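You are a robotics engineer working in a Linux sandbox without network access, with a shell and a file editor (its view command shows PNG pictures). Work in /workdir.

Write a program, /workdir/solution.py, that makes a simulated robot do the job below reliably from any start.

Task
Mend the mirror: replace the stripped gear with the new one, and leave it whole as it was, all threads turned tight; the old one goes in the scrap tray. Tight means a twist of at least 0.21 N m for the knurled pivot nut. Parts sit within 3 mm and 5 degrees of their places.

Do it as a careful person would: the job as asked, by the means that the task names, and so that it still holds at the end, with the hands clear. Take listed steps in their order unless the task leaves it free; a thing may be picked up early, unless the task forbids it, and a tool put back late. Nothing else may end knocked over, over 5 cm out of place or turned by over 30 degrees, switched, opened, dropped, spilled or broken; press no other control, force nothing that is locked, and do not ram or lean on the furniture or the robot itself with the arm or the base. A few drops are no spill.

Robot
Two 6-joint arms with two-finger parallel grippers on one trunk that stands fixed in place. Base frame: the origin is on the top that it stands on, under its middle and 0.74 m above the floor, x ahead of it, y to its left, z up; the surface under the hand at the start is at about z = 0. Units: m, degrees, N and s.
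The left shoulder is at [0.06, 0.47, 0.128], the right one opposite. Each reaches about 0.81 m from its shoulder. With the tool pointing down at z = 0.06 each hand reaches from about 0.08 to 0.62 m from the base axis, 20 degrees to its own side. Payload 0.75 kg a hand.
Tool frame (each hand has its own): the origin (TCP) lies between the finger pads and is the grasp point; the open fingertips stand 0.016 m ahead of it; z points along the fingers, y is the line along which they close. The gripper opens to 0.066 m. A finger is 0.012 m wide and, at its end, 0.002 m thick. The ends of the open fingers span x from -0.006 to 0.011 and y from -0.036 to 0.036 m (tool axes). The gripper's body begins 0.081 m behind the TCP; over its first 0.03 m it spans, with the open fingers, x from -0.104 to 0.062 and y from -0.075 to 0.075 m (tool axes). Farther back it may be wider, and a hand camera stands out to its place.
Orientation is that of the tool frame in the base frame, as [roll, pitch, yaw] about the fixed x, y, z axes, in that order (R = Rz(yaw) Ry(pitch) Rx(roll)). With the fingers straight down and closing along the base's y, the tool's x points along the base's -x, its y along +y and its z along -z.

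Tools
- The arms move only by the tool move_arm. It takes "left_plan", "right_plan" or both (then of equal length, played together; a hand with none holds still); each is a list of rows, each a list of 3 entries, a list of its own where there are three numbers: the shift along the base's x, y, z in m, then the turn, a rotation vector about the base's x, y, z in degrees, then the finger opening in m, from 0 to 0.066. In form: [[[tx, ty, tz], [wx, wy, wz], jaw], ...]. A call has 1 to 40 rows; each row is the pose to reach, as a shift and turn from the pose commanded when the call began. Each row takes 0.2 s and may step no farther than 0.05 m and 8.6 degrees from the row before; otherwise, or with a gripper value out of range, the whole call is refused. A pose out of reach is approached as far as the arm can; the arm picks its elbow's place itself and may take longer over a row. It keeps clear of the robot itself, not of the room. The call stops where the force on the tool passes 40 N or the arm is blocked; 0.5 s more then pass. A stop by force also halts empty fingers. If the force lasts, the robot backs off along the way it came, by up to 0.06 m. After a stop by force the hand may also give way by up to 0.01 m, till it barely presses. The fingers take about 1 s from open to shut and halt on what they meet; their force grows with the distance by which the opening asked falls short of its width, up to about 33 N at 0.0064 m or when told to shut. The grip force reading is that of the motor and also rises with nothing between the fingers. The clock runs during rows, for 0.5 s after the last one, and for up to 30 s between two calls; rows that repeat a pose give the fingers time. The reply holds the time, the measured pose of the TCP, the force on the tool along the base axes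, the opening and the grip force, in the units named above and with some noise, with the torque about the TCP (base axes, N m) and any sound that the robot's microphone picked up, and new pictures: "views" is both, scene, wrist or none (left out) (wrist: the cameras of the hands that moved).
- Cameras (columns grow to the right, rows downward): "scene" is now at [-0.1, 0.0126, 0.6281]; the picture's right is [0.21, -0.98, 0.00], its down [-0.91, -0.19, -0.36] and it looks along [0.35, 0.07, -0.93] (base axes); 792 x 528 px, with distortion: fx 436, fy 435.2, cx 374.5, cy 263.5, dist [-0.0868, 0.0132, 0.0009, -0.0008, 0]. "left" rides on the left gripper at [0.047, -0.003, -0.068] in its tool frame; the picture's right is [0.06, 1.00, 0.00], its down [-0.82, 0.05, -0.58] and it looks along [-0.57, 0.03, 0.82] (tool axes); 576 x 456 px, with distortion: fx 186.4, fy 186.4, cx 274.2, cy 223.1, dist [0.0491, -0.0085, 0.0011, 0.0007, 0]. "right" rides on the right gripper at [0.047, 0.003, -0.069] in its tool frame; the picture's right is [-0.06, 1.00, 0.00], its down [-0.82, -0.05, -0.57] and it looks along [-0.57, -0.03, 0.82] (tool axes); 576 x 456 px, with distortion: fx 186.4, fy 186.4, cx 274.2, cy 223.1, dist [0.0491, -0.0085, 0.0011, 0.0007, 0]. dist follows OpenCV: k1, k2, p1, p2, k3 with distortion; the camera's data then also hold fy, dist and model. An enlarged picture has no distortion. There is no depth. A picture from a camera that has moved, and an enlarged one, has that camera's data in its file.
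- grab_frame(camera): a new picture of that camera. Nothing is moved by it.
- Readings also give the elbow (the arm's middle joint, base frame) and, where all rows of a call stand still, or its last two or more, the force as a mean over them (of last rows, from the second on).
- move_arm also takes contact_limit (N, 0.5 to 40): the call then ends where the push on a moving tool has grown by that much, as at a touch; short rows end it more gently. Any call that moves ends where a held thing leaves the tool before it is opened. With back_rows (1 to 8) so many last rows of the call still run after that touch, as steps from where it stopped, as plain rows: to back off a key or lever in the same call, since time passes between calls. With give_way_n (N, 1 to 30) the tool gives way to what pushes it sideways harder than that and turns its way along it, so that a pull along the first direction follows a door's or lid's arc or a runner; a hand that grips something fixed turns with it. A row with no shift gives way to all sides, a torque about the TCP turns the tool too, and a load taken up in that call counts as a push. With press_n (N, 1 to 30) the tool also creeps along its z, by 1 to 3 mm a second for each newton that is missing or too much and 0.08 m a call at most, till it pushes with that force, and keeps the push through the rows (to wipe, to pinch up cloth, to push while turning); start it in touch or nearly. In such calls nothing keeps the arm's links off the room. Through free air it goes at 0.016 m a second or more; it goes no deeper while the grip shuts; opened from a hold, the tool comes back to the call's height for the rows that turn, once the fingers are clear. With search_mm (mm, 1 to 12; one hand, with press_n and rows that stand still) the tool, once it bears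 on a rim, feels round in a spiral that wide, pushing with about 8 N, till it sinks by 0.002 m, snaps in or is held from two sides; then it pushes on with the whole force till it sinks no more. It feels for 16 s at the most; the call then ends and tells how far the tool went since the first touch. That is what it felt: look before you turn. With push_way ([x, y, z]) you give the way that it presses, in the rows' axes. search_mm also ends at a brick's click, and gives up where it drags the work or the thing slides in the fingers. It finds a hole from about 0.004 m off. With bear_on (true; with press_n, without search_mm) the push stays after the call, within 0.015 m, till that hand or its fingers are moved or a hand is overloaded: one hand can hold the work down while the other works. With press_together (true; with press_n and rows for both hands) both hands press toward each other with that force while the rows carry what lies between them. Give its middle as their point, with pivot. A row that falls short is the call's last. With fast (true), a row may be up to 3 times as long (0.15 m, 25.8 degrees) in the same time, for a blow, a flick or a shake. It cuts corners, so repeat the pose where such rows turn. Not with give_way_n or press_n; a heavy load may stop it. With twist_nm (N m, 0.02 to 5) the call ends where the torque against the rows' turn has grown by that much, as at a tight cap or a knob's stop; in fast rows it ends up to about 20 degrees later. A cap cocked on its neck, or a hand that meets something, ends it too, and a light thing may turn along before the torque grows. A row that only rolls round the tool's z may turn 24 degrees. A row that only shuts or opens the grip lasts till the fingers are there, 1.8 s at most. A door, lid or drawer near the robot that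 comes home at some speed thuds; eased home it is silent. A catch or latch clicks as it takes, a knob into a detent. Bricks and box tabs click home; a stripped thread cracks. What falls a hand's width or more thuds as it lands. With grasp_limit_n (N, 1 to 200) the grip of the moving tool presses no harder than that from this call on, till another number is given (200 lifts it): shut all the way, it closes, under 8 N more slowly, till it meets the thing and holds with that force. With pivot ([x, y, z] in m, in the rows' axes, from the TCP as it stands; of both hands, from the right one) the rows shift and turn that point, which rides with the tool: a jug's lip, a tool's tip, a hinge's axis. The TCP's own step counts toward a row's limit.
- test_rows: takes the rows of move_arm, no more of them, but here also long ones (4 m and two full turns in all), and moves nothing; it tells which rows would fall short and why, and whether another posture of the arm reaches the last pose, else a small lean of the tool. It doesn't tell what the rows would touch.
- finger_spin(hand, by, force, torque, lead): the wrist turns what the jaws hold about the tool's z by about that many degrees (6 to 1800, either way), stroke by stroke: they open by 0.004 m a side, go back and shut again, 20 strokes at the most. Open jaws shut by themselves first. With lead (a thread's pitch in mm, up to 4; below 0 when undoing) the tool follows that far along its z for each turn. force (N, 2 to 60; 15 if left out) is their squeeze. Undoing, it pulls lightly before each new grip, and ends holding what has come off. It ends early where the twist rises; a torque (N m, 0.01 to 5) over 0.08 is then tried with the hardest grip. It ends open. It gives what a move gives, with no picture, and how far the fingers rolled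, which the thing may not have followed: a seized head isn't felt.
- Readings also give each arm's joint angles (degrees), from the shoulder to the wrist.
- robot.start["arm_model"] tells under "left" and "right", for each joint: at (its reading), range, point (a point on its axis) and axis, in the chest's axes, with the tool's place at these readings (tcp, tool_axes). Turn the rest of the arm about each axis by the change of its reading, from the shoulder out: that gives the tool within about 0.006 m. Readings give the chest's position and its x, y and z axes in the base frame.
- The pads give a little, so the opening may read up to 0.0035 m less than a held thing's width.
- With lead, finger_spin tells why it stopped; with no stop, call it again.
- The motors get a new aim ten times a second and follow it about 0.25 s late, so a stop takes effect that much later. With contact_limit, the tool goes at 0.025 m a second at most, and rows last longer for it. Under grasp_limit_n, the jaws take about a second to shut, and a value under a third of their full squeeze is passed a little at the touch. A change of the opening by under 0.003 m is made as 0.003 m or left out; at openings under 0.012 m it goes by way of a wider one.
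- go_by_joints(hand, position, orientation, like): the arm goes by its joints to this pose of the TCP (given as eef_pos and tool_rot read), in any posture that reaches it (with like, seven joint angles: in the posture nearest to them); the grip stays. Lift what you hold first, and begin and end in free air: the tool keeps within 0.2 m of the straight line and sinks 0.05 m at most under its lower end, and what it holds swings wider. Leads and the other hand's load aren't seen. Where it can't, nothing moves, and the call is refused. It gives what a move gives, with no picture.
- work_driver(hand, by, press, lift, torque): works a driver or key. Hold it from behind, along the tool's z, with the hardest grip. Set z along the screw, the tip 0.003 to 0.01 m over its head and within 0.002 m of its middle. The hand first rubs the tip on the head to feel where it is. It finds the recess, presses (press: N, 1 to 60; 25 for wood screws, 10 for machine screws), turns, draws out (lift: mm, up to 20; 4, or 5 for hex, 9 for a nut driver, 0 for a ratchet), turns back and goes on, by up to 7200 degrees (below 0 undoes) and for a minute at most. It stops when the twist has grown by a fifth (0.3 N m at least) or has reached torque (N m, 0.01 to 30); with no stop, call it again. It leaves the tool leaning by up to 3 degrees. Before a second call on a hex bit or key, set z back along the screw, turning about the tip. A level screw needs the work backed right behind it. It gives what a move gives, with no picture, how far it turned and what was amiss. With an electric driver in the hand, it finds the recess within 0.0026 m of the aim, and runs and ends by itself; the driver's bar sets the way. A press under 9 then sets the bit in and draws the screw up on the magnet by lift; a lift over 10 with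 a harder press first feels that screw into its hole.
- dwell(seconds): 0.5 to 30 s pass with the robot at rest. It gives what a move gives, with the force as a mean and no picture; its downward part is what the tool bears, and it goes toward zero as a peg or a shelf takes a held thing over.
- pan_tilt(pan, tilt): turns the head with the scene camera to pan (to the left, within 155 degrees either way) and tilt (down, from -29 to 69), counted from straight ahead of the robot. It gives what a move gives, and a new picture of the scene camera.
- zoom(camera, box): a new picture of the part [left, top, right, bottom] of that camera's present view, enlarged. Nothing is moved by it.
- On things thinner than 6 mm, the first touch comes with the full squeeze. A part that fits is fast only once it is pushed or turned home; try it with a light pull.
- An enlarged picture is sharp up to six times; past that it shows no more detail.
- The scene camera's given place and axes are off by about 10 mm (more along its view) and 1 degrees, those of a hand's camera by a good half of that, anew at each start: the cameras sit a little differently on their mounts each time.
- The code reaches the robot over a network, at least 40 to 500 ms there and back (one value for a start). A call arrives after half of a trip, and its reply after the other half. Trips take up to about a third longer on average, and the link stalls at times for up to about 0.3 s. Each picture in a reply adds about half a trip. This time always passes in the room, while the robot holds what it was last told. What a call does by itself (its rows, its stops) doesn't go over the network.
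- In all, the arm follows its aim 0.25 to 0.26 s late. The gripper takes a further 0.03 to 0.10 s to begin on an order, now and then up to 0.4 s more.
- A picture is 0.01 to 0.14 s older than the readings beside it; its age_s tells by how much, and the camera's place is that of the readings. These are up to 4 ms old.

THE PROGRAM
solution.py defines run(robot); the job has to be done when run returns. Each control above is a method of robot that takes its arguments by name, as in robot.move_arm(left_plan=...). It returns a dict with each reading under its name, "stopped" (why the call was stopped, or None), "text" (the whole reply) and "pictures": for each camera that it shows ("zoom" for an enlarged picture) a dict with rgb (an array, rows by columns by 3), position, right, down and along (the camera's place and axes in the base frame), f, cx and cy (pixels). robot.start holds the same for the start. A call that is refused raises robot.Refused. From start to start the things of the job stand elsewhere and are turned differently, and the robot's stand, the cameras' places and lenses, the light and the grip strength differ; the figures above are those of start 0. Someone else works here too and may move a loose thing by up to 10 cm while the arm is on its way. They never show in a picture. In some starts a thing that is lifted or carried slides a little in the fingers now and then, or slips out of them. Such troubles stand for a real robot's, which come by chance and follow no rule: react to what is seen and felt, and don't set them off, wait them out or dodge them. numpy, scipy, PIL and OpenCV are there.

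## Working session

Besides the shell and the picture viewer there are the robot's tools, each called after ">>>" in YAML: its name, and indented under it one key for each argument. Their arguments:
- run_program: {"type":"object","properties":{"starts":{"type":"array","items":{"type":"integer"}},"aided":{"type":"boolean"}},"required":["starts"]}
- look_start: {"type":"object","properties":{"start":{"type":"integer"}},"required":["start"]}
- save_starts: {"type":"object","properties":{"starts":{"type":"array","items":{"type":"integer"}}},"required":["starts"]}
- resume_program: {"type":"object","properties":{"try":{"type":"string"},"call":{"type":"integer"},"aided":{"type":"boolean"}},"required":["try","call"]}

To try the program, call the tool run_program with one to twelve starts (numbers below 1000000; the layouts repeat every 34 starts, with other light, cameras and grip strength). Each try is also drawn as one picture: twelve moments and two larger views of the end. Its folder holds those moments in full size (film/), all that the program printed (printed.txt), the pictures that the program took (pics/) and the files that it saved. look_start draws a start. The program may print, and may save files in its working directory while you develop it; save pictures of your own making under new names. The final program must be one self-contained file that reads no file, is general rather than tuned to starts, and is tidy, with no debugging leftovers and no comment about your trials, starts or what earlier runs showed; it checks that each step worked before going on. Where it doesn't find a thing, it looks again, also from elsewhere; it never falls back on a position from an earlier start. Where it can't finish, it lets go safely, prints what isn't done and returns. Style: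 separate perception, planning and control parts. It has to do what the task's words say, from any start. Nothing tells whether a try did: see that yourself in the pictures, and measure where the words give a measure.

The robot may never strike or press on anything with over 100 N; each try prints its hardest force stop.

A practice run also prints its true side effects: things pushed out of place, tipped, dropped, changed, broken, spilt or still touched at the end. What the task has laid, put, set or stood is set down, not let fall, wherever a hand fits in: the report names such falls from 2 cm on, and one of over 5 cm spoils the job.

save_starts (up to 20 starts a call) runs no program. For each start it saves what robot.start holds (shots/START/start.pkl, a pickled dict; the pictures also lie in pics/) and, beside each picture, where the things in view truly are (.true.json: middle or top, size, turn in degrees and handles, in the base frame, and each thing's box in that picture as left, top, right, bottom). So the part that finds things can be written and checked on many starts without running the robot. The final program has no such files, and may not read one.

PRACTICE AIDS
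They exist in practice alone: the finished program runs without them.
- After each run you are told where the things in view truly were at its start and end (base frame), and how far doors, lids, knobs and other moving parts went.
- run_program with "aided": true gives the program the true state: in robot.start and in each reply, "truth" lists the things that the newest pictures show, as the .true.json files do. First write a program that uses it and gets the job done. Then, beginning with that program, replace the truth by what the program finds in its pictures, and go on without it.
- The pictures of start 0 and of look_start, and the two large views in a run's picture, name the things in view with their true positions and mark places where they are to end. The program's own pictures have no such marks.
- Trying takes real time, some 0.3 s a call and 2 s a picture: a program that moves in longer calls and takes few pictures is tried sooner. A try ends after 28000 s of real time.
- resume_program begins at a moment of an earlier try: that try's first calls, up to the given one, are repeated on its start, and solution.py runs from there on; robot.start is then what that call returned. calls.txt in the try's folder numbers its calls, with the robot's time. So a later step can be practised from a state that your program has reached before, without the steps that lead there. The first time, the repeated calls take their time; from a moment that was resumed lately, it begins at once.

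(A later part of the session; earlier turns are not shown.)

```bash
cd /workdir; cat src/a_base.py src/b_things.py
```

```text
"""Replace the stripped gear in a door mirror's fold drive.

The drive is a stack on a post (gear, thrust ring, spring, knurled nut) under a cover.
The arm on the post's side takes the stack apart and builds it up again with the new
gear; the old gear goes to the scrap tray, by way of the other arm where that is needed.

Parts of this file: geometry, the things, perception, planning, control, the job.
Units are metres, radians and newtons. Poses are 4 x 4 matrices.
"""
from contextlib import suppress
from copy import copy
from dataclasses import dataclass
from functools import partial

import cv2
import numpy as np
from scipy import ndimage
from scipy.optimize import least_squares
from scipy.spatial import Delaunay
from scipy.spatial.transform import Rotation


class Trouble(Exception):
    """A step could not be done."""


# ======================================================================================
# Geometry
# ======================================================================================

DEG = np.pi / 180
UP = np.array([0.0, 0.0, 1.0])


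def turn(vector):
    """Rotation matrix of a rotation vector."""
    return cv2.Rodrigues(np.array(vector, float))[0]


def turn_vector(matrix):
    return Rotation.from_matrix(matrix).as_rotvec()


def about_z(angle):
    c, s = np.cos(angle), np.sin(angle)
    return np.array([[c, -s, 0], [s, c, 0], [0, 0, 1]])


def about_y(angle):
    c, s = np.cos(angle), np.sin(angle)
    return np.array([[c, 0, s], [0, 1, 0], [-s, 0, c]])


def pose(position=(0, 0, 0), axes=None):
    result = np.eye(4)
    result[:3, 3] = position
    if axes is not None:
        result[:3, :3] = axes
    return result


def inverse(frame):
    return pose(-frame[:3, :3].T @ frame[:3, 3], frame[:3, :3].T)


def place(frame, points):
    """Points given in a frame, seen from outside it."""
    return np.asarray(points, float) @ frame[:3, :3].T + frame[:3, 3]


def shifted(frame, shift):
    return pose(shift) @ frame


def raised(frame, height):
    return shifted(frame, height * UP)


def nudged(frame, step):
    """The frame turned about its origin by step[:3] and shifted by step[3:]."""
    return pose(frame[:3, 3] + step[3:], turn(step[:3]) @ frame[:3, :3])


def difference(frame, other):
    """The step that nudges the other frame onto this one."""
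    return np.r_[turn_vector(frame[:3, :3] @ other[:3, :3].T), frame[:3, 3] - other[:3, 3]]


def upright(position, heading=0.0):
    return pose(position, about_z(heading))


def hanging(position, heading):
    """Tool pose with the fingers straight down and the tool's x along the heading."""
    return pose(position, about_z(heading) @ np.diag([1.0, -1.0, -1.0]))


def heading_of(frame):
    return np.arctan2(frame[1, 0], frame[0, 0])


def levelled(frame):
    """The frame stood upright on the table."""
    return upright(frame[:3, 3] * [1, 1, 0], heading_of(frame))


def tilt_of(frame):
    """Angle between the frame's z axis and the vertical, up or down."""
    return np.arccos(min(1.0, abs(frame[2, 2])))


def wrapped(angle):
    return (angle + np.pi) % (2 * np.pi) - np.pi


def unit(vectors):
    return vectors / np.maximum(np.linalg.norm(vectors, axis=-1, keepdims=True), 1e-12)


def length(vector):
    return float(np.linalg.norm(vector))


def grid(*axes):
    return np.stack(np.meshgrid(*axes, indexing="ij"), -1).reshape(-1, len(axes))


def rounded(points, radius):
    """Points on a ball round each of these points."""
    return (np.asarray(points)[:, None] + radius * unit(grid(*[[-1.0, 0.0, 1.0]] * 3))).reshape(-1, 3)


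class Kinematics:
    """One arm's chain: base, shoulder, elbow, forearm roll, wrist pitch, tool roll."""

    UPPER_ARM, FOREARM, HAND, CRANK = 0.3059, 0.300, 0.1997, 11.25 * DEG
    LOW = np.array([-170, -100, 20, -170, 12, -170]) * DEG
    HIGH = np.array([170, 68, 172, 170, 123, 170]) * DEG

    def __init__(self, side):
        self.shoulder = np.array([0.06, 0.47 * side, 0.128])

    def links(self, joints):
        """The elbow, the wrist and the tool's pose at these joint angles."""
        base = about_z(joints[0])
        forearm = base @ about_y(joints[1] + joints[2])
        axes = forearm @ about_z(joints[3]) @ about_y(joints[4]) @ about_z(joints[5])
        elbow = self.shoulder + self.UPPER_ARM * (base @ about_y(joints[1] + self.CRANK))[:, 2]
        wrist = elbow + self.FOREARM * forearm[:, 2]
        return elbow, wrist, pose(wrist + self.HAND * axes[:, 2], axes)

    def tool(self, joints):
        return self.links(joints)[2]

    def joints(self, tool):
        """Joint angles for a tool pose, elbow up; the arm is stretched if it is too far."""
        upper, fore = self.UPPER_ARM, self.FOREARM
        wrist = tool[:3, 3] - self.HAND * tool[:3, 2] - self.shoulder
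        bend = np.arccos(np.clip((wrist @ wrist - upper**2 - fore**2) / (2 * upper * fore), -1, 1))
        lean = (np.arctan2(np.hypot(*wrist[:2]), wrist[2])
                - np.arctan2(fore * np.sin(bend), upper + fore * np.cos(bend)))
        base = np.arctan2(wrist[1], wrist[0])
        rest = (about_z(base) @ about_y(lean + bend)).T @ tool[:3, :3]
        return np.array([base, lean - self.CRANK, bend + self.CRANK,
                         np.arctan2(rest[1, 2], rest[0, 2]), np.arccos(np.clip(rest[2, 2], -1, 1)),
                         np.arctan2(rest[2, 1], -rest[2, 0])])

    def allows(self, joints):
        return bool(np.all(joints > self.LOW) and np.all(joints < self.HIGH))


class Solid:
    """A box, or an upright cylinder, about the origin of its frame."""

    def __init__(self, frame, half, round_=False, bevel=0.0):
        self.frame, self.half, self.round, self.bevel = frame, np.array(half, float), round_, bevel

    @classmethod
    def box(cls, low, high, bevel=0.0):
        low, high = np.array(low, float), np.array(high, float)
        return cls(pose((low + high) / 2), (high - low) / 2, bevel=bevel)

    @classmethod
    def drum(cls, x, y, radius, bottom, top):
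        return cls(pose([x, y, (bottom + top) / 2]), [radius, radius, (top - bottom) / 2], True)

    def moved(self, frame):
        return Solid(frame @ self.frame, self.half, self.round, self.bevel)

    @property
    def corners(self):
        """Points whose convex hull is the solid."""
        if self.round:
            ends = [circle(self.half[0], height, 16)[:, :3] for height in (-self.half[2], self.half[2])]
            return place(self.frame, np.vstack(ends))
        core = grid(*np.c_[self.bevel - self.half, self.half - self.bevel])
        return place(self.frame, rounded(core, self.bevel))

    def distance(self, points):
        """Distance of each point from the surface, below zero inside."""
        local = (points - self.frame[:3, 3]) @ self.frame[:3, :3]
        if self.round:
            over = np.stack([np.hypot(local[..., 0], local[..., 1]), abs(local[..., 2])], -1)
            over = over - self.half[1:]
        else:
            over = abs(local) - self.half + self.bevel
        outside = np.linalg.norm(np.maximum(over, 0), axis=-1)
        return outside + np.minimum(over.max(-1), 0) - self.bevel

    def hides(self, eye, points, slack=0.0012):
        """Whether the solid stands between the eye and each point."""
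        start = place(inverse(self.frame), eye)
        way = (points - eye) @ self.frame[:3, :3]
        way = np.where(abs(way) < 1e-9, 1e-9, way)
        near, far = (-self.half - start) / way, (self.half - start) / way
        enter, leave = np.minimum(near, far).max(1), np.maximum(near, far).min(1)
        if self.round:
            a, b = (way[:, :2] ** 2).sum(1), way[:, :2] @ start[:2]
            root = np.sqrt(np.maximum(b * b - a * (start[:2] @ start[:2] - self.half[0] ** 2), 0))
            enter, leave = np.maximum(enter, (-b - root) / a), np.minimum(leave, (-b + root) / a)
        return (enter < np.minimum(leave, 1 - slack / np.linalg.norm(way, axis=1))) & (leave > 0)


# An outline is an array with one row per edge sample: the point, the edge's direction
# and a shade. Seen along the edge from the camera's side, shade 1 means darker on the
# left, -1 darker on the right, and 0 that it may be either.

def segment(start, end, count, shade=0):
    start, end = np.array(start, float), np.array(end, float)
    share = (np.arange(count)[:, None] + 0.5) / count
    return np.c_[start + share * (end - start), np.tile(unit(end - start), (count, 1)),
                 np.full(count, shade)]


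def circle(radius, height, count, shade=0, middle=(0.0, 0.0)):
    angle = np.arange(count) * 2 * np.pi / count
    cos, sin, flat = np.cos(angle), np.sin(angle), np.zeros(count)
    return np.c_[middle[0] + radius * cos, middle[1] + radius * sin, flat + height,
                 -sin, cos, flat, flat + shade]


def polygon(corners, spacing, shade=0, trim=0.0):
    """The sides of a closed polygon, leaving out a length at each corner."""
    corners = np.array(corners, float)
    sides = []
    for start, end in zip(corners, np.roll(corners, -1, 0)):
        cut = trim * unit(end - start)
        count = max(1, round((length(end - start) - 2 * trim) / spacing))
        sides.append(segment(start + cut, end - cut, count, shade))
    return np.vstack(sides)


def rectangle(x0, x1, half_y, height, spacing, shade=0, trim=0.0):
    corners = [(x0, -half_y, height), (x1, -half_y, height), (x1, half_y, height), (x0, half_y, height)]
    return polygon(corners, spacing, shade, trim)


def moved_outline(frame, outline):
    return np.c_[place(frame, outline[:, :3]), outline[:, 3:6] @ frame[:3, :3].T, outline[:, 6]]


def box_outline(box, eye, spacing, shade=1, creases=False):
    """The silhouette of a box with rounded edges, and its creases if they are wanted."""
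    viewer, core, edges = place(inverse(box.frame), eye), box.half - box.bevel, []
    for along, first, second in ((0, 1, 2), (1, 2, 0), (2, 0, 1)):
        for signs in ((1, 1), (1, -1), (-1, 1), (-1, -1)):
            corner, run = np.zeros(3), np.zeros(3)
            corner[[first, second]], run[along] = core[[first, second]] * signs, core[along]
            facing = viewer[[first, second]] * signs > box.half[[first, second]]
            count = max(1, round(2 * core[along] / spacing))
            if facing[0] != facing[1]:
                outward = unit(np.cross(run, viewer - corner))
                if outward @ corner < 0:
                    outward, run = -outward, -run
                corner = corner + box.bevel * outward
                edges.append(segment(corner - run, corner + run, count, shade))
            elif facing[0] and creases:
                edges.append(segment(corner - run, corner + run, max(1, count // 2)))
    return moved_outline(box.frame, np.vstack(edges))


def unhidden(outline, eye, solids):
    hidden = np.any([solid.hides(eye, outline[:, :3]) for solid in solids], 0)
    return outline[~hidden]


# ======================================================================================
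# The things
# ======================================================================================

# The fingers, in the tool frame. They taper toward their tips, which touch first.
WIDE_OPEN = 0.066
TIP_AHEAD, TIP_NEAR, TIP_FAR, TIP_THICKNESS = 0.016, 0.0087, -0.0011, 0.0019
FINGER_BACK = np.array([-0.362, 0.1016, -1.0])
FINGER_RIDGE = np.array([0.2024, 0.44, -1.0])


def finger_corners(gap, depth):
    """Corners of the cross-section of the finger on the +y side, this far behind its tip."""
    far, inner = TIP_FAR + depth * FINGER_BACK[0], gap / 2 + depth * FINGER_BACK[1]
    near, outer = TIP_NEAR + depth * FINGER_RIDGE[0], gap / 2 + TIP_THICKNESS + depth * FINGER_RIDGE[1]
    return np.array([[x, y, TIP_AHEAD - depth] for x in (far, near) for y in (inner, outer)])


def hand_points(gap):
    """Points on the fingers, the gripper's body and the camera."""
    fingers = [finger_corners(gap, depth) * [1, side, 1] for side in (-1, 1) for depth in np.arange(0, 0.09, 0.008)]
    back = [-0.081, -0.11, -0.14]
    return np.vstack([*fingers,
                      grid([0.035, 0.066], [-0.024, 0.0, 0.024], [-0.056, -0.08]),
                      grid([-0.036, 0.036], np.linspace(-0.076, 0.076, 7), back),
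                      grid(np.linspace(-0.104, 0.080, 8), [-0.034, 0.0, 0.034], back)])


ARM_RADIUS = 0.042
ROBOT_BODY = (Solid.drum(0.0, 0.0, 0.054, 0.0, 0.05), Solid.drum(0.0, 0.0, 0.040, 0.0, 0.11),
              Solid.drum(-0.005, 0.0, 0.032, 0.0, 0.7),
              *(Solid.drum(0.06, y, radius, 0.0, top)
                for y in (-0.47, 0.47) for radius, top in ((0.11, 0.022), (0.08, 0.17))),
              *(Solid.box([-0.14, y - 0.06, 0.0], [0.0, y + 0.06, 0.11]) for y in (-0.47, 0.47)))

# The scrap tray. Its frame lies on the table under its middle, x along its length.
TRAY = Solid.box([-0.065, -0.050, 0.0], [0.065, 0.050, 0.028])
TRAY_FLOOR = 0.004
TRAY_WALLS = (*(Solid.box([x - 0.002, -0.050, 0.0], [x + 0.002, 0.050, 0.028]) for x in (-0.063, 0.063)),
              *(Solid.box([-0.065, y - 0.002, 0.0], [0.065, y + 0.002, 0.028]) for y in (-0.048, 0.048)))

# The board with the repair leaflet. Its frame lies under the middle of its front edge, x toward its back.
BOARD_LEAN = 27 * DEG
BOARD = (Solid.box([-0.008, -0.22, 0.0], [0.04, 0.22, 0.305]).moved(pose(axes=about_y(BOARD_LEAN))),
         Solid.box([0.07, -0.22, 0.0], [0.20, 0.22, 0.14]))

# The mirror on its plate. Its frame lies on the table under the post, x toward the mirror's head.
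PLATE = Solid.box([-0.110, -0.062, 0.0], [0.1003, 0.062, 0.011])
BRACKET = Solid.box([-0.096, -0.058, 0.011], [-0.084, 0.058, 0.078])
SAIL = Solid.box([-0.084, -0.050, 0.011], [-0.064, 0.055, 0.080])
STALK = Solid.box([-0.070, -0.032, 0.011], [0.060, 0.032, 0.052])
CARRIER = Solid.box([-0.031, -0.0291, 0.052], [0.085, 0.0291, 0.0594])
RIM = Solid.box([-0.0247, -0.0246, 0.0594], [0.0535, 0.0246, 0.0668])
MOTOR = Solid.drum(0.0413, 0.0, 0.010, 0.06, 0.096)
HEAD = Solid.box([0.070, -0.038, 0.048], [0.275, 0.040, 0.170], bevel=0.02)
BOLTS = grid([-0.050, 0.085], [-0.049, 0.049], [0.015])
POST_TOP, POST_RADIUS, SHANK_TOP, SHANK_RADIUS = 0.1316, 0.0053, 0.111, 0.008
SHANK = Solid.drum(0.0, 0.0, SHANK_RADIUS, 0.06, SHANK_TOP)
THREAD = Solid.drum(0.0, 0.0, POST_RADIUS - 0.0003, 0.06, POST_TOP)
MIRROR_BODY = (PLATE, BRACKET, SAIL, STALK, CARRIER, RIM, MOTOR, HEAD, SHANK, THREAD)


@dataclass(frozen=True, eq=False)
class Part:
    """A part of the drive. Its frame lies in the middle of its underside, z up.

    radius is half of its width in the grip, seat its height when mounted, and grip_height
    where the fingertips take it. rims are the circles at its top, as radius and depth.
    """
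    name: str
    radius: float
    height: float
    seat: float
    grip_height: float
    rims: tuple = ()
    teeth: int = 0

    @property
    def body(self):
        if self is COVER:
            return Solid.box([-0.043, -0.028, 0.0], [0.043, 0.028, self.height], bevel=0.0045)
        return Solid.drum(0.0, 0.0, self.radius, 0.0, self.height)

    @property
    def points(self):
        """Points round its top and bottom edges."""
        if self is COVER:
            return grid(np.linspace(-0.043, 0.043, 5), [-0.028, 0.028], [0.0, self.height / 2, self.height])
        return np.vstack([circle(self.radius, height, 12)[:, :3] for height in (0.0, self.height)])

    @property
    def phases(self):
        """The turns at which its outline has to be tried."""
        return np.arange(4) * np.pi / 2 / self.teeth if self.teeth else [0.0]

    @property
    def opening(self):
        """How far the fingers open to pass it."""
        return min(WIDE_OPEN, 2 * self.radius + 0.018)

    @property
    def mounted(self):
        """Its pose in the mirror's frame."""
        return pose([0.016 if self is COVER else 0.0, 0.0, self.seat])


OLD_GEAR = Part("stripped gear", 0.020, 0.015, 0.068, 0.005, ((0.0090, 0.0),), 24)
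NEW_GEAR = Part("new gear", 0.020, 0.015, 0.068, 0.005, ((0.0090, 0.0),), 24)
RING = Part("thrust ring", 0.018, 0.010, 0.083, 0.003,
            ((0.018, 0.0007), (0.0173, 0.0), (0.0095, 0.0), (0.0082, 0.001)))
SPRING = Part("pivot spring", 0.014, 0.024, 0.093, 0.011, ((0.0138, 0.0015), (0.0108, 0.0015)))
NUT = Part("pivot nut", 0.016, 0.014, 0.1168, 0.003,
           ((0.016, 0.0005), (0.0155, 0.0), (0.0072, 0.0), (0.0063, 0.0009)))
COVER = Part("drive cover", 0.028, 0.078, 0.0622, 0.050)
```

```bash
cd /workdir; cat src/c1_edges.py src/c2_models.py
```

```text
# ======================================================================================
# Perception
# ======================================================================================

class Shot:
    """A picture with its lens, the camera's pose, and a mask of what is not the robot's hand."""

    def __init__(self, picture, frame=None):
        self.rgb = np.asarray(picture["rgb"])
        self.size = np.array(self.rgb.shape[1::-1])
        self.focal = np.array([picture["f"], picture.get("fy", picture["f"])], float)
        self.middle = np.array([picture["cx"], picture["cy"]], float)
        self.dist = np.array(picture.get("dist", np.zeros(5)), float)
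        self.frame = self.given_frame(picture) if frame is None else frame
        self.free = np.ones(self.rgb.shape[:2], bool)
        level = max(60.0, float(np.percentile(self.rgb, 92)))
        self.tone = cv2.GaussianBlur(np.sqrt(self.rgb.astype(np.float32) / level + 0.01), (0, 0), 0.8)

    @staticmethod
    def given_frame(picture):
        left, _, right = np.linalg.svd(np.c_[picture["right"], picture["down"], picture["along"]])
        return pose(picture["position"], left @ right)

    @property
    def eye(self):
        return self.frame[:3, 3]

    def within(self, frame):
        """The same shot with its pose given in another frame."""
        shot = copy(self)
        shot.frame = inverse(frame) @ self.frame
        return shot

    def without(self, solids, margin=0.0):
        """The same shot with these solids left out."""
        shot = copy(self)
        shot.mask_out(*(Solid(solid.frame, solid.half + margin, solid.round, solid.bevel).corners for solid in solids))
        return shot

    def mask_out(self, *hulls):
        """Leave out the pixels that the convex hulls of these sets of points cover."""
        covered = np.zeros(self.free.shape, np.uint8)
        for points in hulls:
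            if ((points - self.eye) @ self.frame[:3, 2]).min() > 0.005:
                corners = np.rint(np.clip(self.project(points), -3000, 3000)).astype(np.int32)
                cv2.fillConvexPoly(covered, cv2.convexHull(corners), 1)
        self.free = self.free & (cv2.dilate(covered, np.ones((7, 7), np.uint8)) == 0)

    def project(self, points):
        local = (np.asarray(points, float) - self.eye) @ self.frame[:3, :3]
        depth = np.maximum(local[..., 2], 1e-4)
        x, y = local[..., 0] / depth, local[..., 1] / depth
        if self.dist.any():
            k1, k2, p1, p2 = self.dist[:4]
            r = np.minimum(x * x + y * y, 5.0)
            gain = 1 + k1 * r + k2 * r * r
            x, y = (x * gain + 2 * p1 * x * y + p2 * (r + 2 * x * x),
                    y * gain + 2 * p2 * x * y + p1 * (r + 2 * y * y))
        return np.stack([x, y], -1) * self.focal + self.middle

    def rays(self, pixels):
        lens = np.array([[self.focal[0], 0, self.middle[0]], [0, self.focal[1], self.middle[1]], [0, 0, 1]])
        flat = cv2.undistortPoints(np.array(pixels, float).reshape(-1, 1, 2), lens, self.dist).reshape(-1, 2)
        return np.c_[flat, np.ones(len(flat))] @ self.frame[:3, :3].T

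    def on_level(self, pixels, height):
        """Where the pixels' rays meet a horizontal plane."""
        rays = self.rays(pixels)
        return self.eye + rays * ((height - self.eye[2]) / np.minimum(rays[:, 2], -1e-3))[:, None]

    def cells(self, pixels):
        """Row and column indices of pixels, held inside the picture."""
        whole = np.clip(np.rint(pixels), 0, self.size - 1).astype(int)
        return whole[..., 1], whole[..., 0]

    def shows(self, pixels, border=3):
        inside = np.all((pixels > border) & (pixels < self.size - 1 - border), -1)
        return inside & self.free[self.cells(pixels)]

    def sample(self, image, pixels):
        pixels = np.clip(pixels, -1e4, 1e4).astype(np.float32)
        return cv2.remap(image, pixels[..., 0], pixels[..., 1], cv2.INTER_LINEAR,
                         borderMode=cv2.BORDER_REPLICATE)

    def trace(self, outline):
        """Pixels of an outline's samples, and the unit normals of its image there."""
        pixels = self.project(outline[:, :3])
        along = unit(self.project(outline[:, :3] + 1e-5 * outline[:, 3:6]) - pixels)
        return pixels, np.c_[-along[:, 1], along[:, 0]]

    def edges_near(self, pixels, normals, shades, reach):
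        """For each pixel, the offset along its normal to the likeliest edge, and its strength."""
        steps = np.arange(-reach - 1, reach + 1.01, 0.5)
        along = np.c_[normals[:, 1], -normals[:, 0]]
        lines = pixels[:, None] + steps[:, None] * normals[:, None]
        profile = sum(self.sample(self.tone, lines + side * along[:, None]) for side in (-1.5, 0, 1.5)) / 3
        slope, steps = profile[:, 2:] - profile[:, :-2], steps[1:-1]
        strength = np.linalg.norm(slope, axis=2)
        strength[slope.sum(2) * shades[:, None] < 0] = 0
        peak = np.zeros(strength.shape, bool)
        peak[:, 1:-1] = (strength[:, 1:-1] >= strength[:, 2:]) & (strength[:, 1:-1] > strength[:, :-2])
        merit = np.sqrt(strength) * np.exp(-0.5 * (steps / (0.7 * reach)) ** 2) * peak
        best = np.clip(merit.argmax(1), 1, len(steps) - 2)
        rows = np.arange(len(best))
        before, at, after = (strength[rows, best + k] for k in (-1, 0, 1))
        refine = 0.25 * (before - after) / np.minimum(before - 2 * at + after, -1e-9)
        return steps[best] + np.clip(refine, -0.5, 0.5), at * peak[rows, best]

    def slopes(self, blur):
        """Brightness gradient of the picture, softly capped, for a search that tolerates offsets."""
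        grey = cv2.GaussianBlur(self.tone.mean(2), (0, 0), blur)
        slope = np.stack([cv2.Sobel(grey, cv2.CV_32F, 1, 0), cv2.Sobel(grey, cv2.CV_32F, 0, 1)], -1)
        slope *= blur / 8
        return slope / (np.linalg.norm(slope, axis=2, keepdims=True) + 0.03) * self.free[..., None]


@dataclass
class Fit:
    """A pose found in pictures; support is the share of the visible outline that lies on edges."""
    frame: np.ndarray
    support: float
    seen: int


FAINTEST_EDGE = 0.02


def visible_edges(shot, outline_of, frame):
    """The samples of a thing's outline that the shot can show: outline, pixels and normals."""
    outline = moved_outline(frame, outline_of(place(inverse(frame), shot.eye)))
    pixels, normals = shot.trace(outline)
    shown = shot.shows(pixels)
    return outline[shown], pixels[shown], normals[shown]


def fit_outline(views, start, spread, reaches, expected=None):
    """Refine a pose until the outlines lie on the pictures' edges.

    views holds (shot, outline_of) pairs, where outline_of gives the outline that an eye
    at some place in the thing's frame sees. spread is how far the pose may be from the
    expected one, in turn and shift; reaches are the search widths in pixels, round by round.
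    """
    frame, expected = start, start if expected is None else expected
    stiffness = np.diag(np.asarray(spread, float) ** -2)
    hits = []
    for reach in reaches:
        slopes, offsets, hits = [], [], []
        for shot, outline_of in views:
            outline, pixels, normals = visible_edges(shot, outline_of, frame)
            if not len(outline):
                continue
            offset, strength = shot.edges_near(pixels, normals, outline[:, 6], reach)
            found = strength > FAINTEST_EDGE
            pull = np.stack([((shot.project(outline[:, :3] + 1e-5 * axis) - pixels) * normals).sum(1)
                             for axis in np.eye(3)], 1) / 1e-5
            slopes.append(np.c_[np.cross(outline[:, :3] - frame[:3, 3], pull), pull][found])
            offsets.append(offset[found])
            hits.append(found & (abs(offset) < 1.2))
        if not slopes:
            return Fit(frame, 0.0, 0)
        slopes, offsets, step = np.vstack(slopes), np.concatenate(offsets), np.zeros(6)
        away = difference(frame, expected)
        for scale in np.maximum(reach * np.array([0.5, 0.35, 0.25, 0.2]), 0.5):
            weights = 1 / (1 + ((offsets - slopes @ step) / scale) ** 2) / (2 * scale) ** 2
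            step = np.linalg.solve(slopes.T @ (weights[:, None] * slopes) + stiffness,
                                   slopes.T @ (weights * offsets) - stiffness @ away)
        frame = nudged(frame, step)
    hits = np.concatenate(hits)
    return Fit(frame, float(hits.mean()), len(hits))


def best_shifts(shot, outline_of, frame, shifts, count, blur=2.0, slopes=None):
    """The few shifts of a pose, far apart in the picture, at which its outline best meets edges."""
    outline = moved_outline(frame, outline_of(place(inverse(frame), shot.eye)))
    outline = outline[::max(1, len(outline) // 160)]
    normals = shot.trace(outline)[1]
    pixels = shot.project(outline[None, :, :3] + shifts[:, None])
    slopes = shot.slopes(blur) if slopes is None else slopes
    across = (slopes[shot.cells(pixels)] * normals).sum(2)
    shown = shot.shows(pixels)
    merits = (np.where(outline[:, 6] == 0, 0.6 * abs(across), across * outline[:, 6]) * shown).sum(1)
    merits = merits / (shown.sum(1) + 0.25 * len(outline))
    probes, chosen = pixels[:, ::len(outline) // 6], []
    for _ in range(count):
        best = int(merits.argmax())
        chosen.append((float(merits[best]), shifted(frame, shifts[best])))
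        merits = np.where(abs(probes - probes[best]).max((1, 2)) < 2.5 * blur, -1, merits)
    return chosen


def search_outline(shot, outline_of, guess, within, turns, spread, blur=2.5):
    """The best fit of an outline near a guess: within some distance sideways and in height, at several turns."""
    step = max(within[0] / 40, 0.8 * blur * length(shot.eye - guess[:3, 3]) / shot.focal[0])
    across = np.arange(-within[0], within[0] + step / 2, step)
    shifts, slopes, starts = grid(across, across, np.unique([-within[1], 0, within[1]])), shot.slopes(blur), []
    for angle in turns:
        starts += best_shifts(shot, outline_of, guess @ upright([0, 0, 0], angle), shifts, 2, blur, slopes)
    starts.sort(key=lambda start: -start[0])
    fits = [fit_outline([(shot, outline_of)], start, spread, (10, 7, 5, 3, 2, 2)) for _, start in starts[:6]]
    return max(fits, key=lambda fit: fit.support * fit.seen / (fit.seen + 20))


# ---- The hand as its own camera sees it ----------------------------------------------

def finger_outline(gap):
    """The fingers' edges against the background, in the tool frame."""
    edges = []
    for side in (-1, 1):
        near = np.array([TIP_NEAR, side * gap / 2, TIP_AHEAD])
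        far = np.array([TIP_FAR, side * gap / 2, TIP_AHEAD])
        back, ridge = FINGER_BACK * [1, side, 1], FINGER_RIDGE * [1, side, 1]
        outer = near + [0, side * TIP_THICKNESS, 0]
        edges += [segment(near - [0.001, 0, 0], far + [0.001, 0, 0], 8, side),
                  segment(far + 0.001 * back, far + 0.045 * back, 30, side),
                  segment(outer + 0.001 * ridge, outer + 0.025 * ridge, 24, -side)]
    return np.vstack(edges)


def mask_fingers(shot, tool, gap):
    slices = [np.vstack([finger_corners(gap, depth), finger_corners(gap, depth + 0.005)])
              for depth in np.arange(0, 0.061, 0.005)]
    shot.mask_out(*(place(tool, corners * [1, side, 1]) for corners in slices for side in (-1, 1)))


def find_fingers(shots, gaps):
    """Where the tool frame truly lies, from shots whose poses are given in the supposed tool frame."""
    views = [(shot, lambda eye, gap=gap: finger_outline(gap)) for shot, gap in zip(shots, gaps)]
    across = np.arange(-0.012, 0.0121, 0.001)
    shifts = grid(across, across, np.arange(-0.028, 0.0281, 0.002)) @ shots[0].frame[:3, :3].T
    spread = [0.012] * 3 + [0.01] * 3
    fits = [fit_outline(views, start, spread, (10, 7, 5, 3, 2, 2), np.eye(4))
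            for _, start in best_shifts(*views[0], np.eye(4), shifts, 3, blur=3.0)]
    return max(fits, key=lambda fit: fit.support)


# ---- The mirror and its parts --------------------------------------------------------

def part_outline(part, eye, teeth=True):
    """The edges of a part that an eye at this place in its frame sees."""
    if part is COVER:
        return box_outline(part.body, eye, 0.002)
    core = Solid.drum(0.0, 0.0, part.radius - 0.0004, 0.0, part.height - 0.0008)
    edges = []
    for radius, depth in part.rims:
        rim = circle(radius, part.height - depth, 48)
        if depth > 0.0 and part is not SPRING:
            facing = unit(rim[:, :2]) @ unit(eye[:2]) * (1 if radius > 0.012 else -1)
            rim = rim[facing > -0.3]
        edges.append(rim)
    if part.teeth and not teeth:
        edges.append(circle(part.radius - 0.001, part.height, 48))
    elif part.teeth:
        pitch = 2 * np.pi / part.teeth
        tooth = ((0.0177, -0.36), (0.020, -0.14), (0.020, 0.14), (0.0177, 0.36))
        corners = [about_z((index + share) * pitch) @ [radius, 0, part.height]
                   for index in range(part.teeth) for radius, share in tooth]
        return np.vstack(edges + [polygon(corners, 0.002)])
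    edges.append(unhidden(circle(part.radius, 0.0005, 64), eye, [core]))
    if np.hypot(*eye[:2]) > 1.2 * part.radius:
        for side in (-1, 1):
            angle = np.arctan2(eye[1], eye[0]) + side * np.arccos(part.radius / np.hypot(*eye[:2]))
            foot = about_z(angle) @ [part.radius, 0, 0]
            edges.append(segment(foot, foot + part.height * UP, round(part.height / 0.002)))
    return np.vstack(edges)


def mirror_outline(eye, mounted):
    """The edges of the mirror's plate and drive that an eye sees, with these parts on it."""
    corners = np.array([about_z(angle) @ [0, 0.0058, 0] for angle in np.arange(6) * 60 * DEG])
    edges = [box_outline(PLATE, eye, 0.005), box_outline(BRACKET, eye, 0.005, creases=True)]
    edges += [polygon(bolt + corners, 0.002, 1) for bolt in BOLTS]
    solids = [*MIRROR_BODY, *(part.body.moved(part.mounted) for part in mounted if part is not COVER)]
    if COVER in mounted:
        cover = COVER.body.moved(COVER.mounted)
        outline = box_outline(cover, eye, 0.003)
        edges.append(outline[outline[:, 2] > 0.075])
        solids.append(Solid(cover.frame, cover.half - 0.002))
    else:
        deck = rectangle(-0.031, 0.060, 0.0291, 0.0594, 0.004)
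        edges += [deck[deck[:, 0] < 0.059],
                  rectangle(-0.0247, 0.0535, 0.0246, 0.0668, 0.004),
                  rectangle(-0.0217, 0.0519, 0.0218, 0.0668, 0.004),
                  circle(POST_RADIUS, POST_TOP, 24)]
    return unhidden(np.vstack(edges), eye, solids)


def fit_part(shots, part, start, spread, reaches, expected=None):
    """Refine a part's pose; the teeth of a gear are tried in several positions."""
    views = [(shot, lambda eye: part_outline(part, eye)) for shot in shots]
    expected = start if expected is None else expected
    fits = [fit_outline(views, start @ upright([0, 0, 0], phase), spread, reaches,
                        expected @ upright([0, 0, 0], phase)) for phase in part.phases]
    return max(fits, key=lambda fit: fit.support)


def find_part(shot, part, guess, within):
    """The best fit of a part that stands on the table within some distance of a guess."""
    turns = np.arange(-75, 91, 15) * DEG if part is COVER else [0.0]
    spread = [0.02, 0.02, 0.1, 0.02, 0.02, 0.008]
    fit = search_outline(shot, lambda eye: part_outline(part, eye, teeth=False), guess, (within, 0.008), turns, spread)
    return fit_part([shot], part, fit.frame, spread, (6, 4, 3, 2, 2))


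def fit_held(shot, part, grip):
    """A held part's pose, from a shot given in the tool's frame; between the pads it may slide and swing."""
    spread = [0.012, 0.05, 0.05, 0.004, 0.0005, 0.004]
    fit = fit_part([shot], part, grip, spread, (12, 8, 6, 4, 3, 2))
    slides = grid(np.arange(-0.008, 0.0081, 0.0005), [0.0], np.arange(-0.008, 0.0081, 0.001))
    for swing in np.array([0, -8, 8, -16, 16]) * DEG:
        if fit.support > 0.62:
            break
        swung = nudged(grip, np.array([0, swing, 0, 0, 0, 0]))
        for _, start in best_shifts(shot, lambda eye: part_outline(part, eye, teeth=False), swung, slides, 2, 3.0):
            other = fit_part([shot], part, start, spread, (8, 6, 4, 3, 2))
            fit = other if other.support > fit.support + 0.04 else fit
    return fit


def height_on_post(shot, mirror, part):
    """How high a part sits on the post, going by the edges of its top; None if it does not show there."""
    def top_outline(eye, height):
        outline = part_outline(part, eye)
        post = [solid.moved(pose([0, 0, -height])) for solid in (SHANK, THREAD)]
        return outline if part is COVER else unhidden(outline[outline[:, 2] > part.height - 0.002], eye, post)

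    spread = [0.03] * 3 + [0.003] * 3 if part is COVER else [0.005, 0.005, 0.1, 0.0007, 0.0007, 0.002]
    best = (0.0, None)
    for height in np.arange(part.seat, POST_TOP + 0.001, 0.003):
        for phase in part.phases:
            start = mirror @ raised(part.mounted, height - part.seat) @ upright([0, 0, 0], phase)
            fit = fit_outline([(shot, lambda eye: top_outline(eye, height))], start, spread, (8, 5, 3, 2, 2))
            found = inverse(mirror) @ fit.frame
            if length((found - part.mounted)[:2, 3]) < 0.004:
                best = max(best, (fit.support * min(1.0, fit.seen / 40), found[2, 3]), key=lambda pair: pair[0])
    note("on post", part.name, best[0], best[1] and round(1e3 * (best[1] - part.seat), 1))
    return best[1] if best[0] > 0.52 else None


def fit_mirror(shots, start, mounted):
    views = [(shot, lambda eye: mirror_outline(eye, mounted)) for shot in shots]
    return fit_outline(views, start, [0.03] * 3 + [0.015] * 3, (10, 7, 5, 3, 2, 2))


def find_mirror(shot, guess, mounted, tilt):
    """The best fit of the mirror within a few centimetres of a guess, which may be tilted by some angle."""
    return search_outline(shot, lambda eye: mirror_outline(eye, mounted), guess, (0.05, 0.02),
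                          np.array([-6, -3, 0, 3, 6]) * DEG, [tilt, tilt, 0.03] + [0.015] * 3)
```

```bash
cd /workdir; cat src/c3_scene.py src/d1_paths.py src/d2_plans.py
```

```text
# ---- The bench as a whole ------------------------------------------------------------

WORK_AREA = grid(np.arange(-0.06, 0.481, 0.02), np.arange(-0.44, 0.441, 0.02), [0.0])


class Colours:
    """Masks of a wide view's pixels, told apart by how their colour differs from the table's."""

    def __init__(self, shot):
        logs = np.log(cv2.GaussianBlur(shot.rgb.astype(np.float32), (0, 0), 1.0) + 8)
        pixels = shot.project(WORK_AREA[WORK_AREA[:, 0] < 0.3])
        pixels = pixels[shot.shows(pixels)]
        samples = logs[shot.cells(pixels)] if len(pixels) > 30 else logs.reshape(-1, 3)
        samples = samples[samples.sum(1) >= np.median(samples.sum(1))]
        red, green, blue = np.moveaxis(logs - np.median(samples, 0), 2, 0)
        warmth, light = red - blue, (red + green + blue) / 3
        shadowed = cv2.morphologyEx(light, cv2.MORPH_BLACKHAT, np.ones((9, 9))) > 0.22
        self.table = (warmth > -0.11) & (warmth < 0.25) & (light > -0.75) & ~shadowed
        self.print = (cv2.dilate(((warmth < -0.11) & (light > -0.35)).astype(np.uint8), np.ones((5, 5))) > 0) & shadowed
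        self.blue = (red - green < -0.3) & (blue > green)
        self.red = red - green > 0.7
        self.gold = (warmth > 0.45) & (green - blue > 1.2 * (red - green))
        self.green = (green - red > 0.3) & (green - blue > 0.05)


def blobs(shot, mask, height):
    """The patches of a mask near the work area, largest first, each as its area and its points on a level."""
    labels, _ = ndimage.label(mask & shot.free)
    found = []
    for index, box in enumerate(ndimage.find_objects(labels), 1):
        rows, columns = np.nonzero(labels[box] == index)
        if len(rows) >= 6:
            pixels = np.c_[columns + box[1].start, rows + box[0].start]
            points = shot.on_level(pixels[::1 + len(rows) // 500], height)
            way = points.mean(0) - shot.eye
            area = len(rows) * (way @ shot.frame[:3, 2]) ** 3 / abs(way[2]) / shot.focal.prod()
            if np.all(abs(points.mean(0) - WORK_AREA.mean(0)) < [0.42, 0.62, 1.0]):
                found.append((float(area), points))
    return sorted(found, key=lambda blob: -blob[0])


def best_match(shot, places, headings, probes):
    """Of many poses on the table, the one at which sets of a thing's points best lie on their masks.

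    probes gives, for a pose, the pairs of points and mask. Returns the share that match, and the pose.
    """
    best = (0.0, None)
    for heading in headings:
        shares = []
        for points, mask in probes(upright(places.mean(0), heading)):
            pixels = shot.project(places[:, None] + points @ about_z(heading).T)
            shown = shot.shows(pixels)
            shares.append((mask[shot.cells(pixels)] & shown).sum(1) / (shown.sum(1) + 2))
        shares = np.mean(shares, 0)
        if shares.max() > best[0]:
            best = (float(shares.max()), upright(places[shares.argmax()], heading))
    return best


def spot_mirror(shot, mounted):
    """The mirror's pose in a wide view, found by way of its blue head; None if it does not show."""
    fits = []
    for area, points in blobs(shot, Colours(shot).blue, 0.14)[:2]:
        long_way = np.linalg.svd(points - points.mean(0), full_matrices=False)[2][0]
        for way in (long_way, -long_way) if area > 0.002 else ():
            guess = upright(points.mean(0) * [1, 1, 0] - 0.17 * way, np.arctan2(way[1], way[0]))
            fits.append(find_mirror(shot, guess, mounted, 0.012))
    best = max(fits, key=lambda fit: fit.support, default=None)
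    note("spot mirror", [round(f.support, 2) for f in fits])
    return levelled(best.frame) if best and best.support > 0.45 else None


def spot_tray(shot, mirror):
    """The red tray's pose, or None. The mirror's head is left out, since it reflects the tray."""
    red, shot = Colours(shot).red, shot.without([HEAD.moved(mirror)])

    def probes(frame):
        eye = place(inverse(frame), shot.eye)
        return [(box_outline(Solid(TRAY.frame, TRAY.half + [margin, margin, 0]), eye, 0.007)[:, :3], mask)
                for margin, mask in ((-0.014, red), (-0.006, red), (0.004, ~red), (0.012, ~red))]

    patches = [points for area, points in blobs(shot, red, 0.02) if area > 0.001]
    if not patches:
        return None
    across = np.arange(-0.056, 0.057, 0.008)
    _, frame = best_match(shot, patches[0].mean(0) * [1, 1, 0] + grid(across, across, [0.0]),
                          np.arange(0, 180, 10) * DEG, probes)
    share, frame = best_match(shot, frame[:3, 3] + grid(across, across, [0.0]) / 4,
                              heading_of(frame) + np.arange(-9, 10, 3) * DEG, probes)
    note("spot tray", share)
    return frame if share > 0.75 else None


def spot_board(shot, mirror):
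    """The pose of the leaflet's board beside the mirror, or None: a printed sheet with table round its foot."""
    colours = Colours(shot)
    sheet = (cv2.dilate(colours.print.astype(np.uint8), np.ones((35, 35))) > 0) & ~colours.table
    across, heights = np.linspace(-0.2, 0.2, 9), [0.01, 0.05, 0.1, 0.15]
    inside = grid([0.0], across, heights) @ about_y(-BOARD_LEAN)
    outside = np.vstack([grid([0.0], [-0.225, 0.225], heights) @ about_y(-BOARD_LEAN), grid([-0.015], across, [0.0])])
    matches = []
    for side in (-1, 1):
        places = place(mirror, grid(np.arange(-0.35, 0.351, 0.01), side * np.arange(0.08, 0.5, 0.01), [0.0]))
        matches.append(best_match(shot, places, heading_of(mirror) + side * np.arange(60, 121, 4) * DEG,
                                  lambda frame: [(inside, sheet), (outside, colours.table)]))
    share, frame = max(matches, key=lambda match: match[0])
    note("spot board", [round(m[0], 2) for m in matches])
    return frame if share > 0.65 else None


def spot_bare_table(shot, solids):
    """For each place of the work area: 1 if it is bare table, -1 if something unknown shows there, 0 if it is hidden."""
    table = cv2.morphologyEx(Colours(shot).table.astype(np.uint8), cv2.MORPH_CLOSE, np.ones((3, 3))) > 0
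    around = np.vstack([circle(radius, 0.0, 14)[:, :3] for radius in (0.008, 0.020, 0.032)])
    pixels = shot.project(WORK_AREA[:, None] + around)
    shown = shot.without(solids, 0.012).shows(pixels)
    return np.where((shown & ~table[shot.cells(pixels)]).any(1), -1, shown.all(1))


def spot_likely_places(shot, part, solids):
    """Places, likeliest first, where a wide view shows something like a part apart from the known solids."""
    colours = Colours(shot)
    strange = cv2.morphologyEx((~colours.table).astype(np.uint8), cv2.MORPH_CLOSE, np.ones((7, 7))) > 0
    mask = {NEW_GEAR: colours.gold, SPRING: colours.green}.get(part, strange)
    size = 4 * part.body.half[0] * part.body.half[1]
    found = [(abs(np.log(area / size)) + np.ptp(points, axis=0).max() / np.sqrt(area), points.mean(0))
             for area, points in blobs(shot.without(solids, 0.004), mask, part.height / 2) if 0.08 < area / size < 4]
    return [upright(middle * [1, 1, 0]) for _, middle in sorted(found, key=lambda blob: blob[0])]

# ======================================================================================
# Planning
# ======================================================================================

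def straight_path(chain, start, goal):
    """Joint angles along the straight way from one tool pose to another."""
    step = difference(goal, start)
    count = 2 + int(length(step[3:]) / 0.01 + length(step[:3]) / (5 * DEG))
    return np.array([chain.joints(nudged(start, share * step)) for share in np.linspace(0, 1, count)])


def swing_path(chain, start, goal):
    """Joint angles from one tool pose to another, swinging round the shoulder at a steady height."""
    def polar(tool):
        joints = chain.joints(tool)
        out = tool[:3, 3] - chain.shoulder
        bearing = np.arctan2(out[1], out[0])
        roll = bearing - joints[0] + joints[5]
        lean = turn_vector(about_z(-bearing) @ tool[:3, :3] @ about_z(-roll) @ about_y(-np.pi))
        return np.r_[bearing, np.hypot(*out[:2]), tool[2, 3], roll, lean]

    def tool_at(bearing, radius, height, roll, *lean):
        position = chain.shoulder * [1, 1, 0] + about_z(bearing) @ [radius, 0, height]
        return pose(position, about_z(bearing) @ turn(lean) @ about_y(np.pi) @ about_z(roll))

    first, last = polar(start), polar(goal)
    count = 2 + int(max(abs(last - first) / [3 * DEG, 0.015, 0.015, 10 * DEG, 0.1, 0.1, 0.1]))
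    return np.array([chain.joints(tool_at(*between)) for between in np.linspace(first, last, count)])


def paced(chain, path, pace):
    """Joint angles row by row along a path, within the steps allowed, easing in and out."""
    tools = [chain.tool(joints) for joints in path]
    steps = np.array([difference(after, before) for before, after in zip(tools, tools[1:])])
    rolls_only = np.ptp(path[:, :5], axis=0).max() < 1e-6
    effort = np.maximum(np.linalg.norm(steps[:, 3:], axis=1) / pace,
                        np.linalg.norm(steps[:, :3], axis=1) / ((22 if rolls_only else 6.5) * DEG))
    effort = np.r_[0, np.cumsum(effort + 1e-9)]
    ease = [0.3, 0.65] if effort[-1] > 2 and pace > 0.01 else []
    speeds = np.array(ease + [1.0] * int(np.ceil(effort[-1] - 2 * sum(ease))) + ease[::-1])
    marks = np.r_[0, np.cumsum(speeds)] / speeds.sum() * effort[-1]
    return np.stack([np.interp(marks, effort, angles) for angles in path.T], 1)


def space_over(half_width, height):
    return grid([-half_width, half_width], [-half_width, half_width], [0.0, height])


def zoom_box(shot, points):
    """The part of a view that holds the points, in the view's own proportions."""
    pixels = np.clip(shot.project(points), 0, shot.size)
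    low, high = pixels.min(0), pixels.max(0)
    size = shot.size * np.clip(((high - low) / shot.size).max(), 0.2, 0.9)
    corner = np.clip((low + high - size) / 2, 0, shot.size - size)
    return [int(value) for value in np.r_[corner, corner + size]]


class Bench:
    """What is known of the bench: the mirror, the tray, other things, and where the parts are."""

    def __init__(self):
        self.mirror = None
        self.tray = None
        self.clutter = []
        self.table = np.zeros(len(WORK_AREA), int)
        self.mounted = [OLD_GEAR, RING, SPRING, NUT, COVER]
        self.lying = {}
        self.last_seen = {}

    def lose(self, part):
        """Note that a part is no longer known to lie where it did."""
        if part in self.lying:
            self.last_seen[part] = self.lying.pop(part)

    def free_spots(self):
        """Places that lie among those seen to be bare table, and where nothing unknown showed."""
        bare = WORK_AREA[self.table > 0, :2]
        if len(bare) < 50:
            raise Trouble("too little of the table is to be seen")
        return WORK_AREA[(self.table >= 0) & (Delaunay(bare).find_simplex(WORK_AREA[:, :2], tol=1e-6) >= 0)]

    def obstacles(self, besides=None):
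        solids = [*ROBOT_BODY, *self.clutter]
        solids += [solid.moved(self.mirror) for solid in MIRROR_BODY]
        solids += [part.body.moved(self.mirror @ part.mounted) for part in self.mounted if part is not besides]
        solids += [part.body.moved(frame) for part, frame in self.lying.items() if part is not besides]
        if self.tray is not None:
            solids += [wall.moved(self.tray) for wall in TRAY_WALLS]
        return solids


AMPLE_ROOM = 0.03


def clearances(chain, postures, shape, solids):
    """Room round the arm, and round the shape at its tool, in each posture; -1 where it is out of range."""
    elbows, wrists, tools = map(np.array, zip(*map(chain.links, postures)))
    hand = shape @ tools[:, :3, :3].transpose(0, 2, 1) + tools[:, None, :3, 3]
    share = np.linspace(0, 1, 8)[:, None]
    arm = np.concatenate([elbows[:, None] + share * (wrists - elbows)[:, None],
                          wrists[:, None] + share[::3] * 0.08 * tools[:, None, :3, 2]], 1)
    room = np.full(len(postures), AMPLE_ROOM)
    for solid in solids:
        room = np.minimum(room, solid.distance(arm).min(1) - ARM_RADIUS)
        near = solid.distance(tools[:, :3, 3]) < 0.22
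        if near.any():
            room[near] = np.minimum(room[near], solid.distance(hand[near]).min(1))
    return np.where([chain.allows(joints) for joints in postures], room, -1.0)


def lifted(chain, tool, height, reach=1.0):
    """The tool raised to a height, and drawn in toward the shoulder as far as the arm needs."""
    tool = raised(tool, max(0.0, height - tool[2, 3]))
    wrist = tool[:3, 3] - chain.HAND * tool[:3, 2] - chain.shoulder
    out = np.hypot(*wrist[:2])
    most = min(reach, np.sqrt(max(0.01, 0.595**2 - wrist[2] ** 2)))
    return shifted(tool, wrist * [1, 1, 0] * min(0.0, most / out - 1))


def route(chain, start, goal, shape, solids):
    """The lowest way from one tool pose to another that keeps well clear of things."""
    best = (-np.inf, None)
    for height in (0.13, 0.19, 0.25, 0.32, 0.38):
        for reach in (1.0, 0.33):
            first, last = lifted(chain, start, height, reach), lifted(chain, goal, height, reach)
            path = np.vstack([straight_path(chain, start, first), swing_path(chain, first, last),
                              straight_path(chain, last, goal)])
            room = clearances(chain, path, shape, solids)
            way = np.array([chain.tool(joints)[:3, 3] for joints in path])
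            wanted = np.minimum(*(room[end] + 0.2 * np.linalg.norm(way - way[end], axis=1) for end in (0, -1)))
            spare = (room - np.minimum(wanted, 0.025)).min()
            if spare > -0.003:
                return path
            if room.min() > min(0.004, room[0] - 0.001, room[-1] - 0.001) and spare > best[0]:
                best = (spare, path)
    if best[1] is None:
        raise Trouble("there is no clear way for the arm")
    return best[1]


def tool_on(part, heading, lean=0.0):
    """The tool's pose, in a part's frame, when it grips the part."""
    pinch = 0.004
    axes = about_z(heading) @ about_y(lean) @ np.diag([1.0, -1.0, -1.0])
    off_axis = 0.0 if part is NUT else 0.002
    return pose([0, 0, part.grip_height + pinch], axes) @ pose([-off_axis, 0, pinch - TIP_AHEAD])


@dataclass
class Choice:
    """A tool pose with the room that the arm has in it and on the way down to it."""
    tool: np.ndarray
    room: float
    merit: float


LEAST_ROOM = 0.004
UPRIGHT_ONLY = (0.0,)
ANY_LEAN = np.array([0, -15, 15, -30, 30]) * DEG
HEADINGS = np.arange(-180, 180, 15) * DEG


def best_tool(chain, tools, shape, solids, drawbacks=0.0):
    """Of several poses for the same purpose, the one that is roomiest and least awkward."""
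    tools = np.array(tools)
    postures = np.array([chain.joints(tool) for tool in tools])
    room = clearances(chain, postures, shape, solids)
    for rise in (0.03, 0.06, 0.10, 0.15):
        open_ = np.flatnonzero(room > 0)
        if len(open_):
            above = [chain.joints(lifted(chain, tools[k], tools[k, 2, 3] + rise)) for k in open_]
            room[open_] = np.minimum(room[open_], clearances(chain, above, shape, solids))
    stretched = np.maximum(0.0, 50 * DEG - postures[:, 2])
    leans = np.array([tilt_of(tool) for tool in tools])
    awkward = 0.012 * leans + 0.0015 * postures[:, 5] ** 2 + 0.015 * stretched + drawbacks
    merits = np.where(room < LEAST_ROOM, room - 1 - 0.1 * awkward, np.sqrt(abs(room) * AMPLE_ROOM) - awkward)
    best = int(merits.argmax())
    return Choice(tools[best], room[best], merits[best])


def plan_grasp(chain, part, frame, solids, leans=UPRIGHT_ONLY):
    """How to take a part that stands at this pose. Upright, the cover is taken the way it goes back on."""
    headings = HEADINGS if part is not COVER else [np.pi] if leans is UPRIGHT_ONLY else [0.0, np.pi]
    tools = [frame @ tool_on(part, heading, lean) for heading in headings for lean in leans]
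    return best_tool(chain, tools, hand_points(part.opening), solids)


def loaded_shape(part, grip, gap):
    return np.vstack([hand_points(gap), place(grip, part.points)])


def plan_release(chain, part, grip, position, solids, tips=UPRIGHT_ONLY):
    """How to stand a part, held at this pose in the tool's frame, at a position; tipped, it comes down on its edge."""
    held = upright([0, 0, 0], -heading_of(inverse(grip))) @ inverse(grip)
    tools = [pose(position + part.radius * abs(np.sin(tip)) * UP, about_z(heading) @ about_y(tip)) @ held
             for tip in tips for heading in HEADINGS]
    drawbacks = np.repeat(0.02 * np.abs(tips), len(HEADINGS))
    return best_tool(chain, tools, loaded_shape(part, grip, part.opening), solids, drawbacks)


def plan_parking(bench, chain, part, grip, taker=None, taker_leans=UPRIGHT_ONLY):
    """Where to stand a held part on the table, so that the arm or another one can take it again."""
    solids, spots = bench.obstacles(), bench.free_spots()
    apart = np.min([solid.distance(spots + 0.01 * UP) for solid in solids], 0) - part.body.half[0]
    for other in bench.lying.values():
        apart = np.minimum(apart, np.linalg.norm(spots - other[:3, 3], axis=1) - 0.05)
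    reaches = [np.linalg.norm((spots - arm.shoulder)[:, :2], axis=1) for arm in (chain, taker or chain)]
    costs = (np.linalg.norm(spots - bench.mirror[:3, 3], axis=1) + 6 * np.maximum(0, 0.045 - apart)
             + sum(np.maximum(0, reach - 0.3) + 2 * np.maximum(0, reach - 0.52) for reach in reaches))
    usable = np.flatnonzero((apart > 0.010) & (np.maximum(*reaches) < 0.70))
    best = None
    for tips in (UPRIGHT_ONLY, ANY_LEAN) if taker is not None and part.teeth else (UPRIGHT_ONLY,):
        for index in usable[np.argsort(costs[usable])][:80]:
            choice = plan_release(chain, part, grip, spots[index], solids, tips)
            if taker is not None and choice.room > LEAST_ROOM:
                taken = plan_grasp(taker, part, levelled(choice.tool @ grip), solids, taker_leans)
                choice = Choice(choice.tool, min(choice.room, taken.room), min(choice.merit, taken.merit))
            if best is None or choice.merit > best.merit + 0.002:
                best = choice
            if best.merit > 0.024:
                break
        if best is not None and best.room > 0.015:
            break
    if best is None or best.room < LEAST_ROOM:
        raise Trouble(f"there is no room on the table for the {part.name}")
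    return best.tool


def plan_scrapping(bench, chain, part, grip):
    """How to lay a held part in the tray: level and in the middle, where there is room for that."""
    spots = place(bench.tray, grid([-0.028, -0.014, 0.0, 0.014, 0.028], [-0.012, 0.0, 0.012], [TRAY_FLOOR]))
    best = max((plan_release(chain, part, grip, spot, bench.obstacles(), ANY_LEAN) for spot in spots),
               key=lambda choice: choice.merit)
    if best.room < LEAST_ROOM:
        raise Trouble("there is no room for the hand over the tray")
    return best.tool


def plan_strokes(chain, tool, solids):
    """The widest range of roll angles, up to a good half turn, that the hand can sweep at a pose."""
    rolls = np.arange(-160, 161, 10) * DEG
    postures = np.tile(chain.joints(tool), (len(rolls), 1))
    postures[:, 5] = rolls
    free = clearances(chain, postures, hand_points(WIDE_OPEN), solids) > 0.012
    low = high = int(abs(rolls - chain.joints(tool)[5]).argmin())
    for _ in range(len(rolls)):
        low -= int(high - low < 22 and low > 0 and free[low - 1])
        high += int(high - low < 22 and high < len(rolls) - 1 and free[high + 1])
    if high - low < 3:
        raise Trouble("there is no room to turn the nut")
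    return rolls[low], rolls[high]
```

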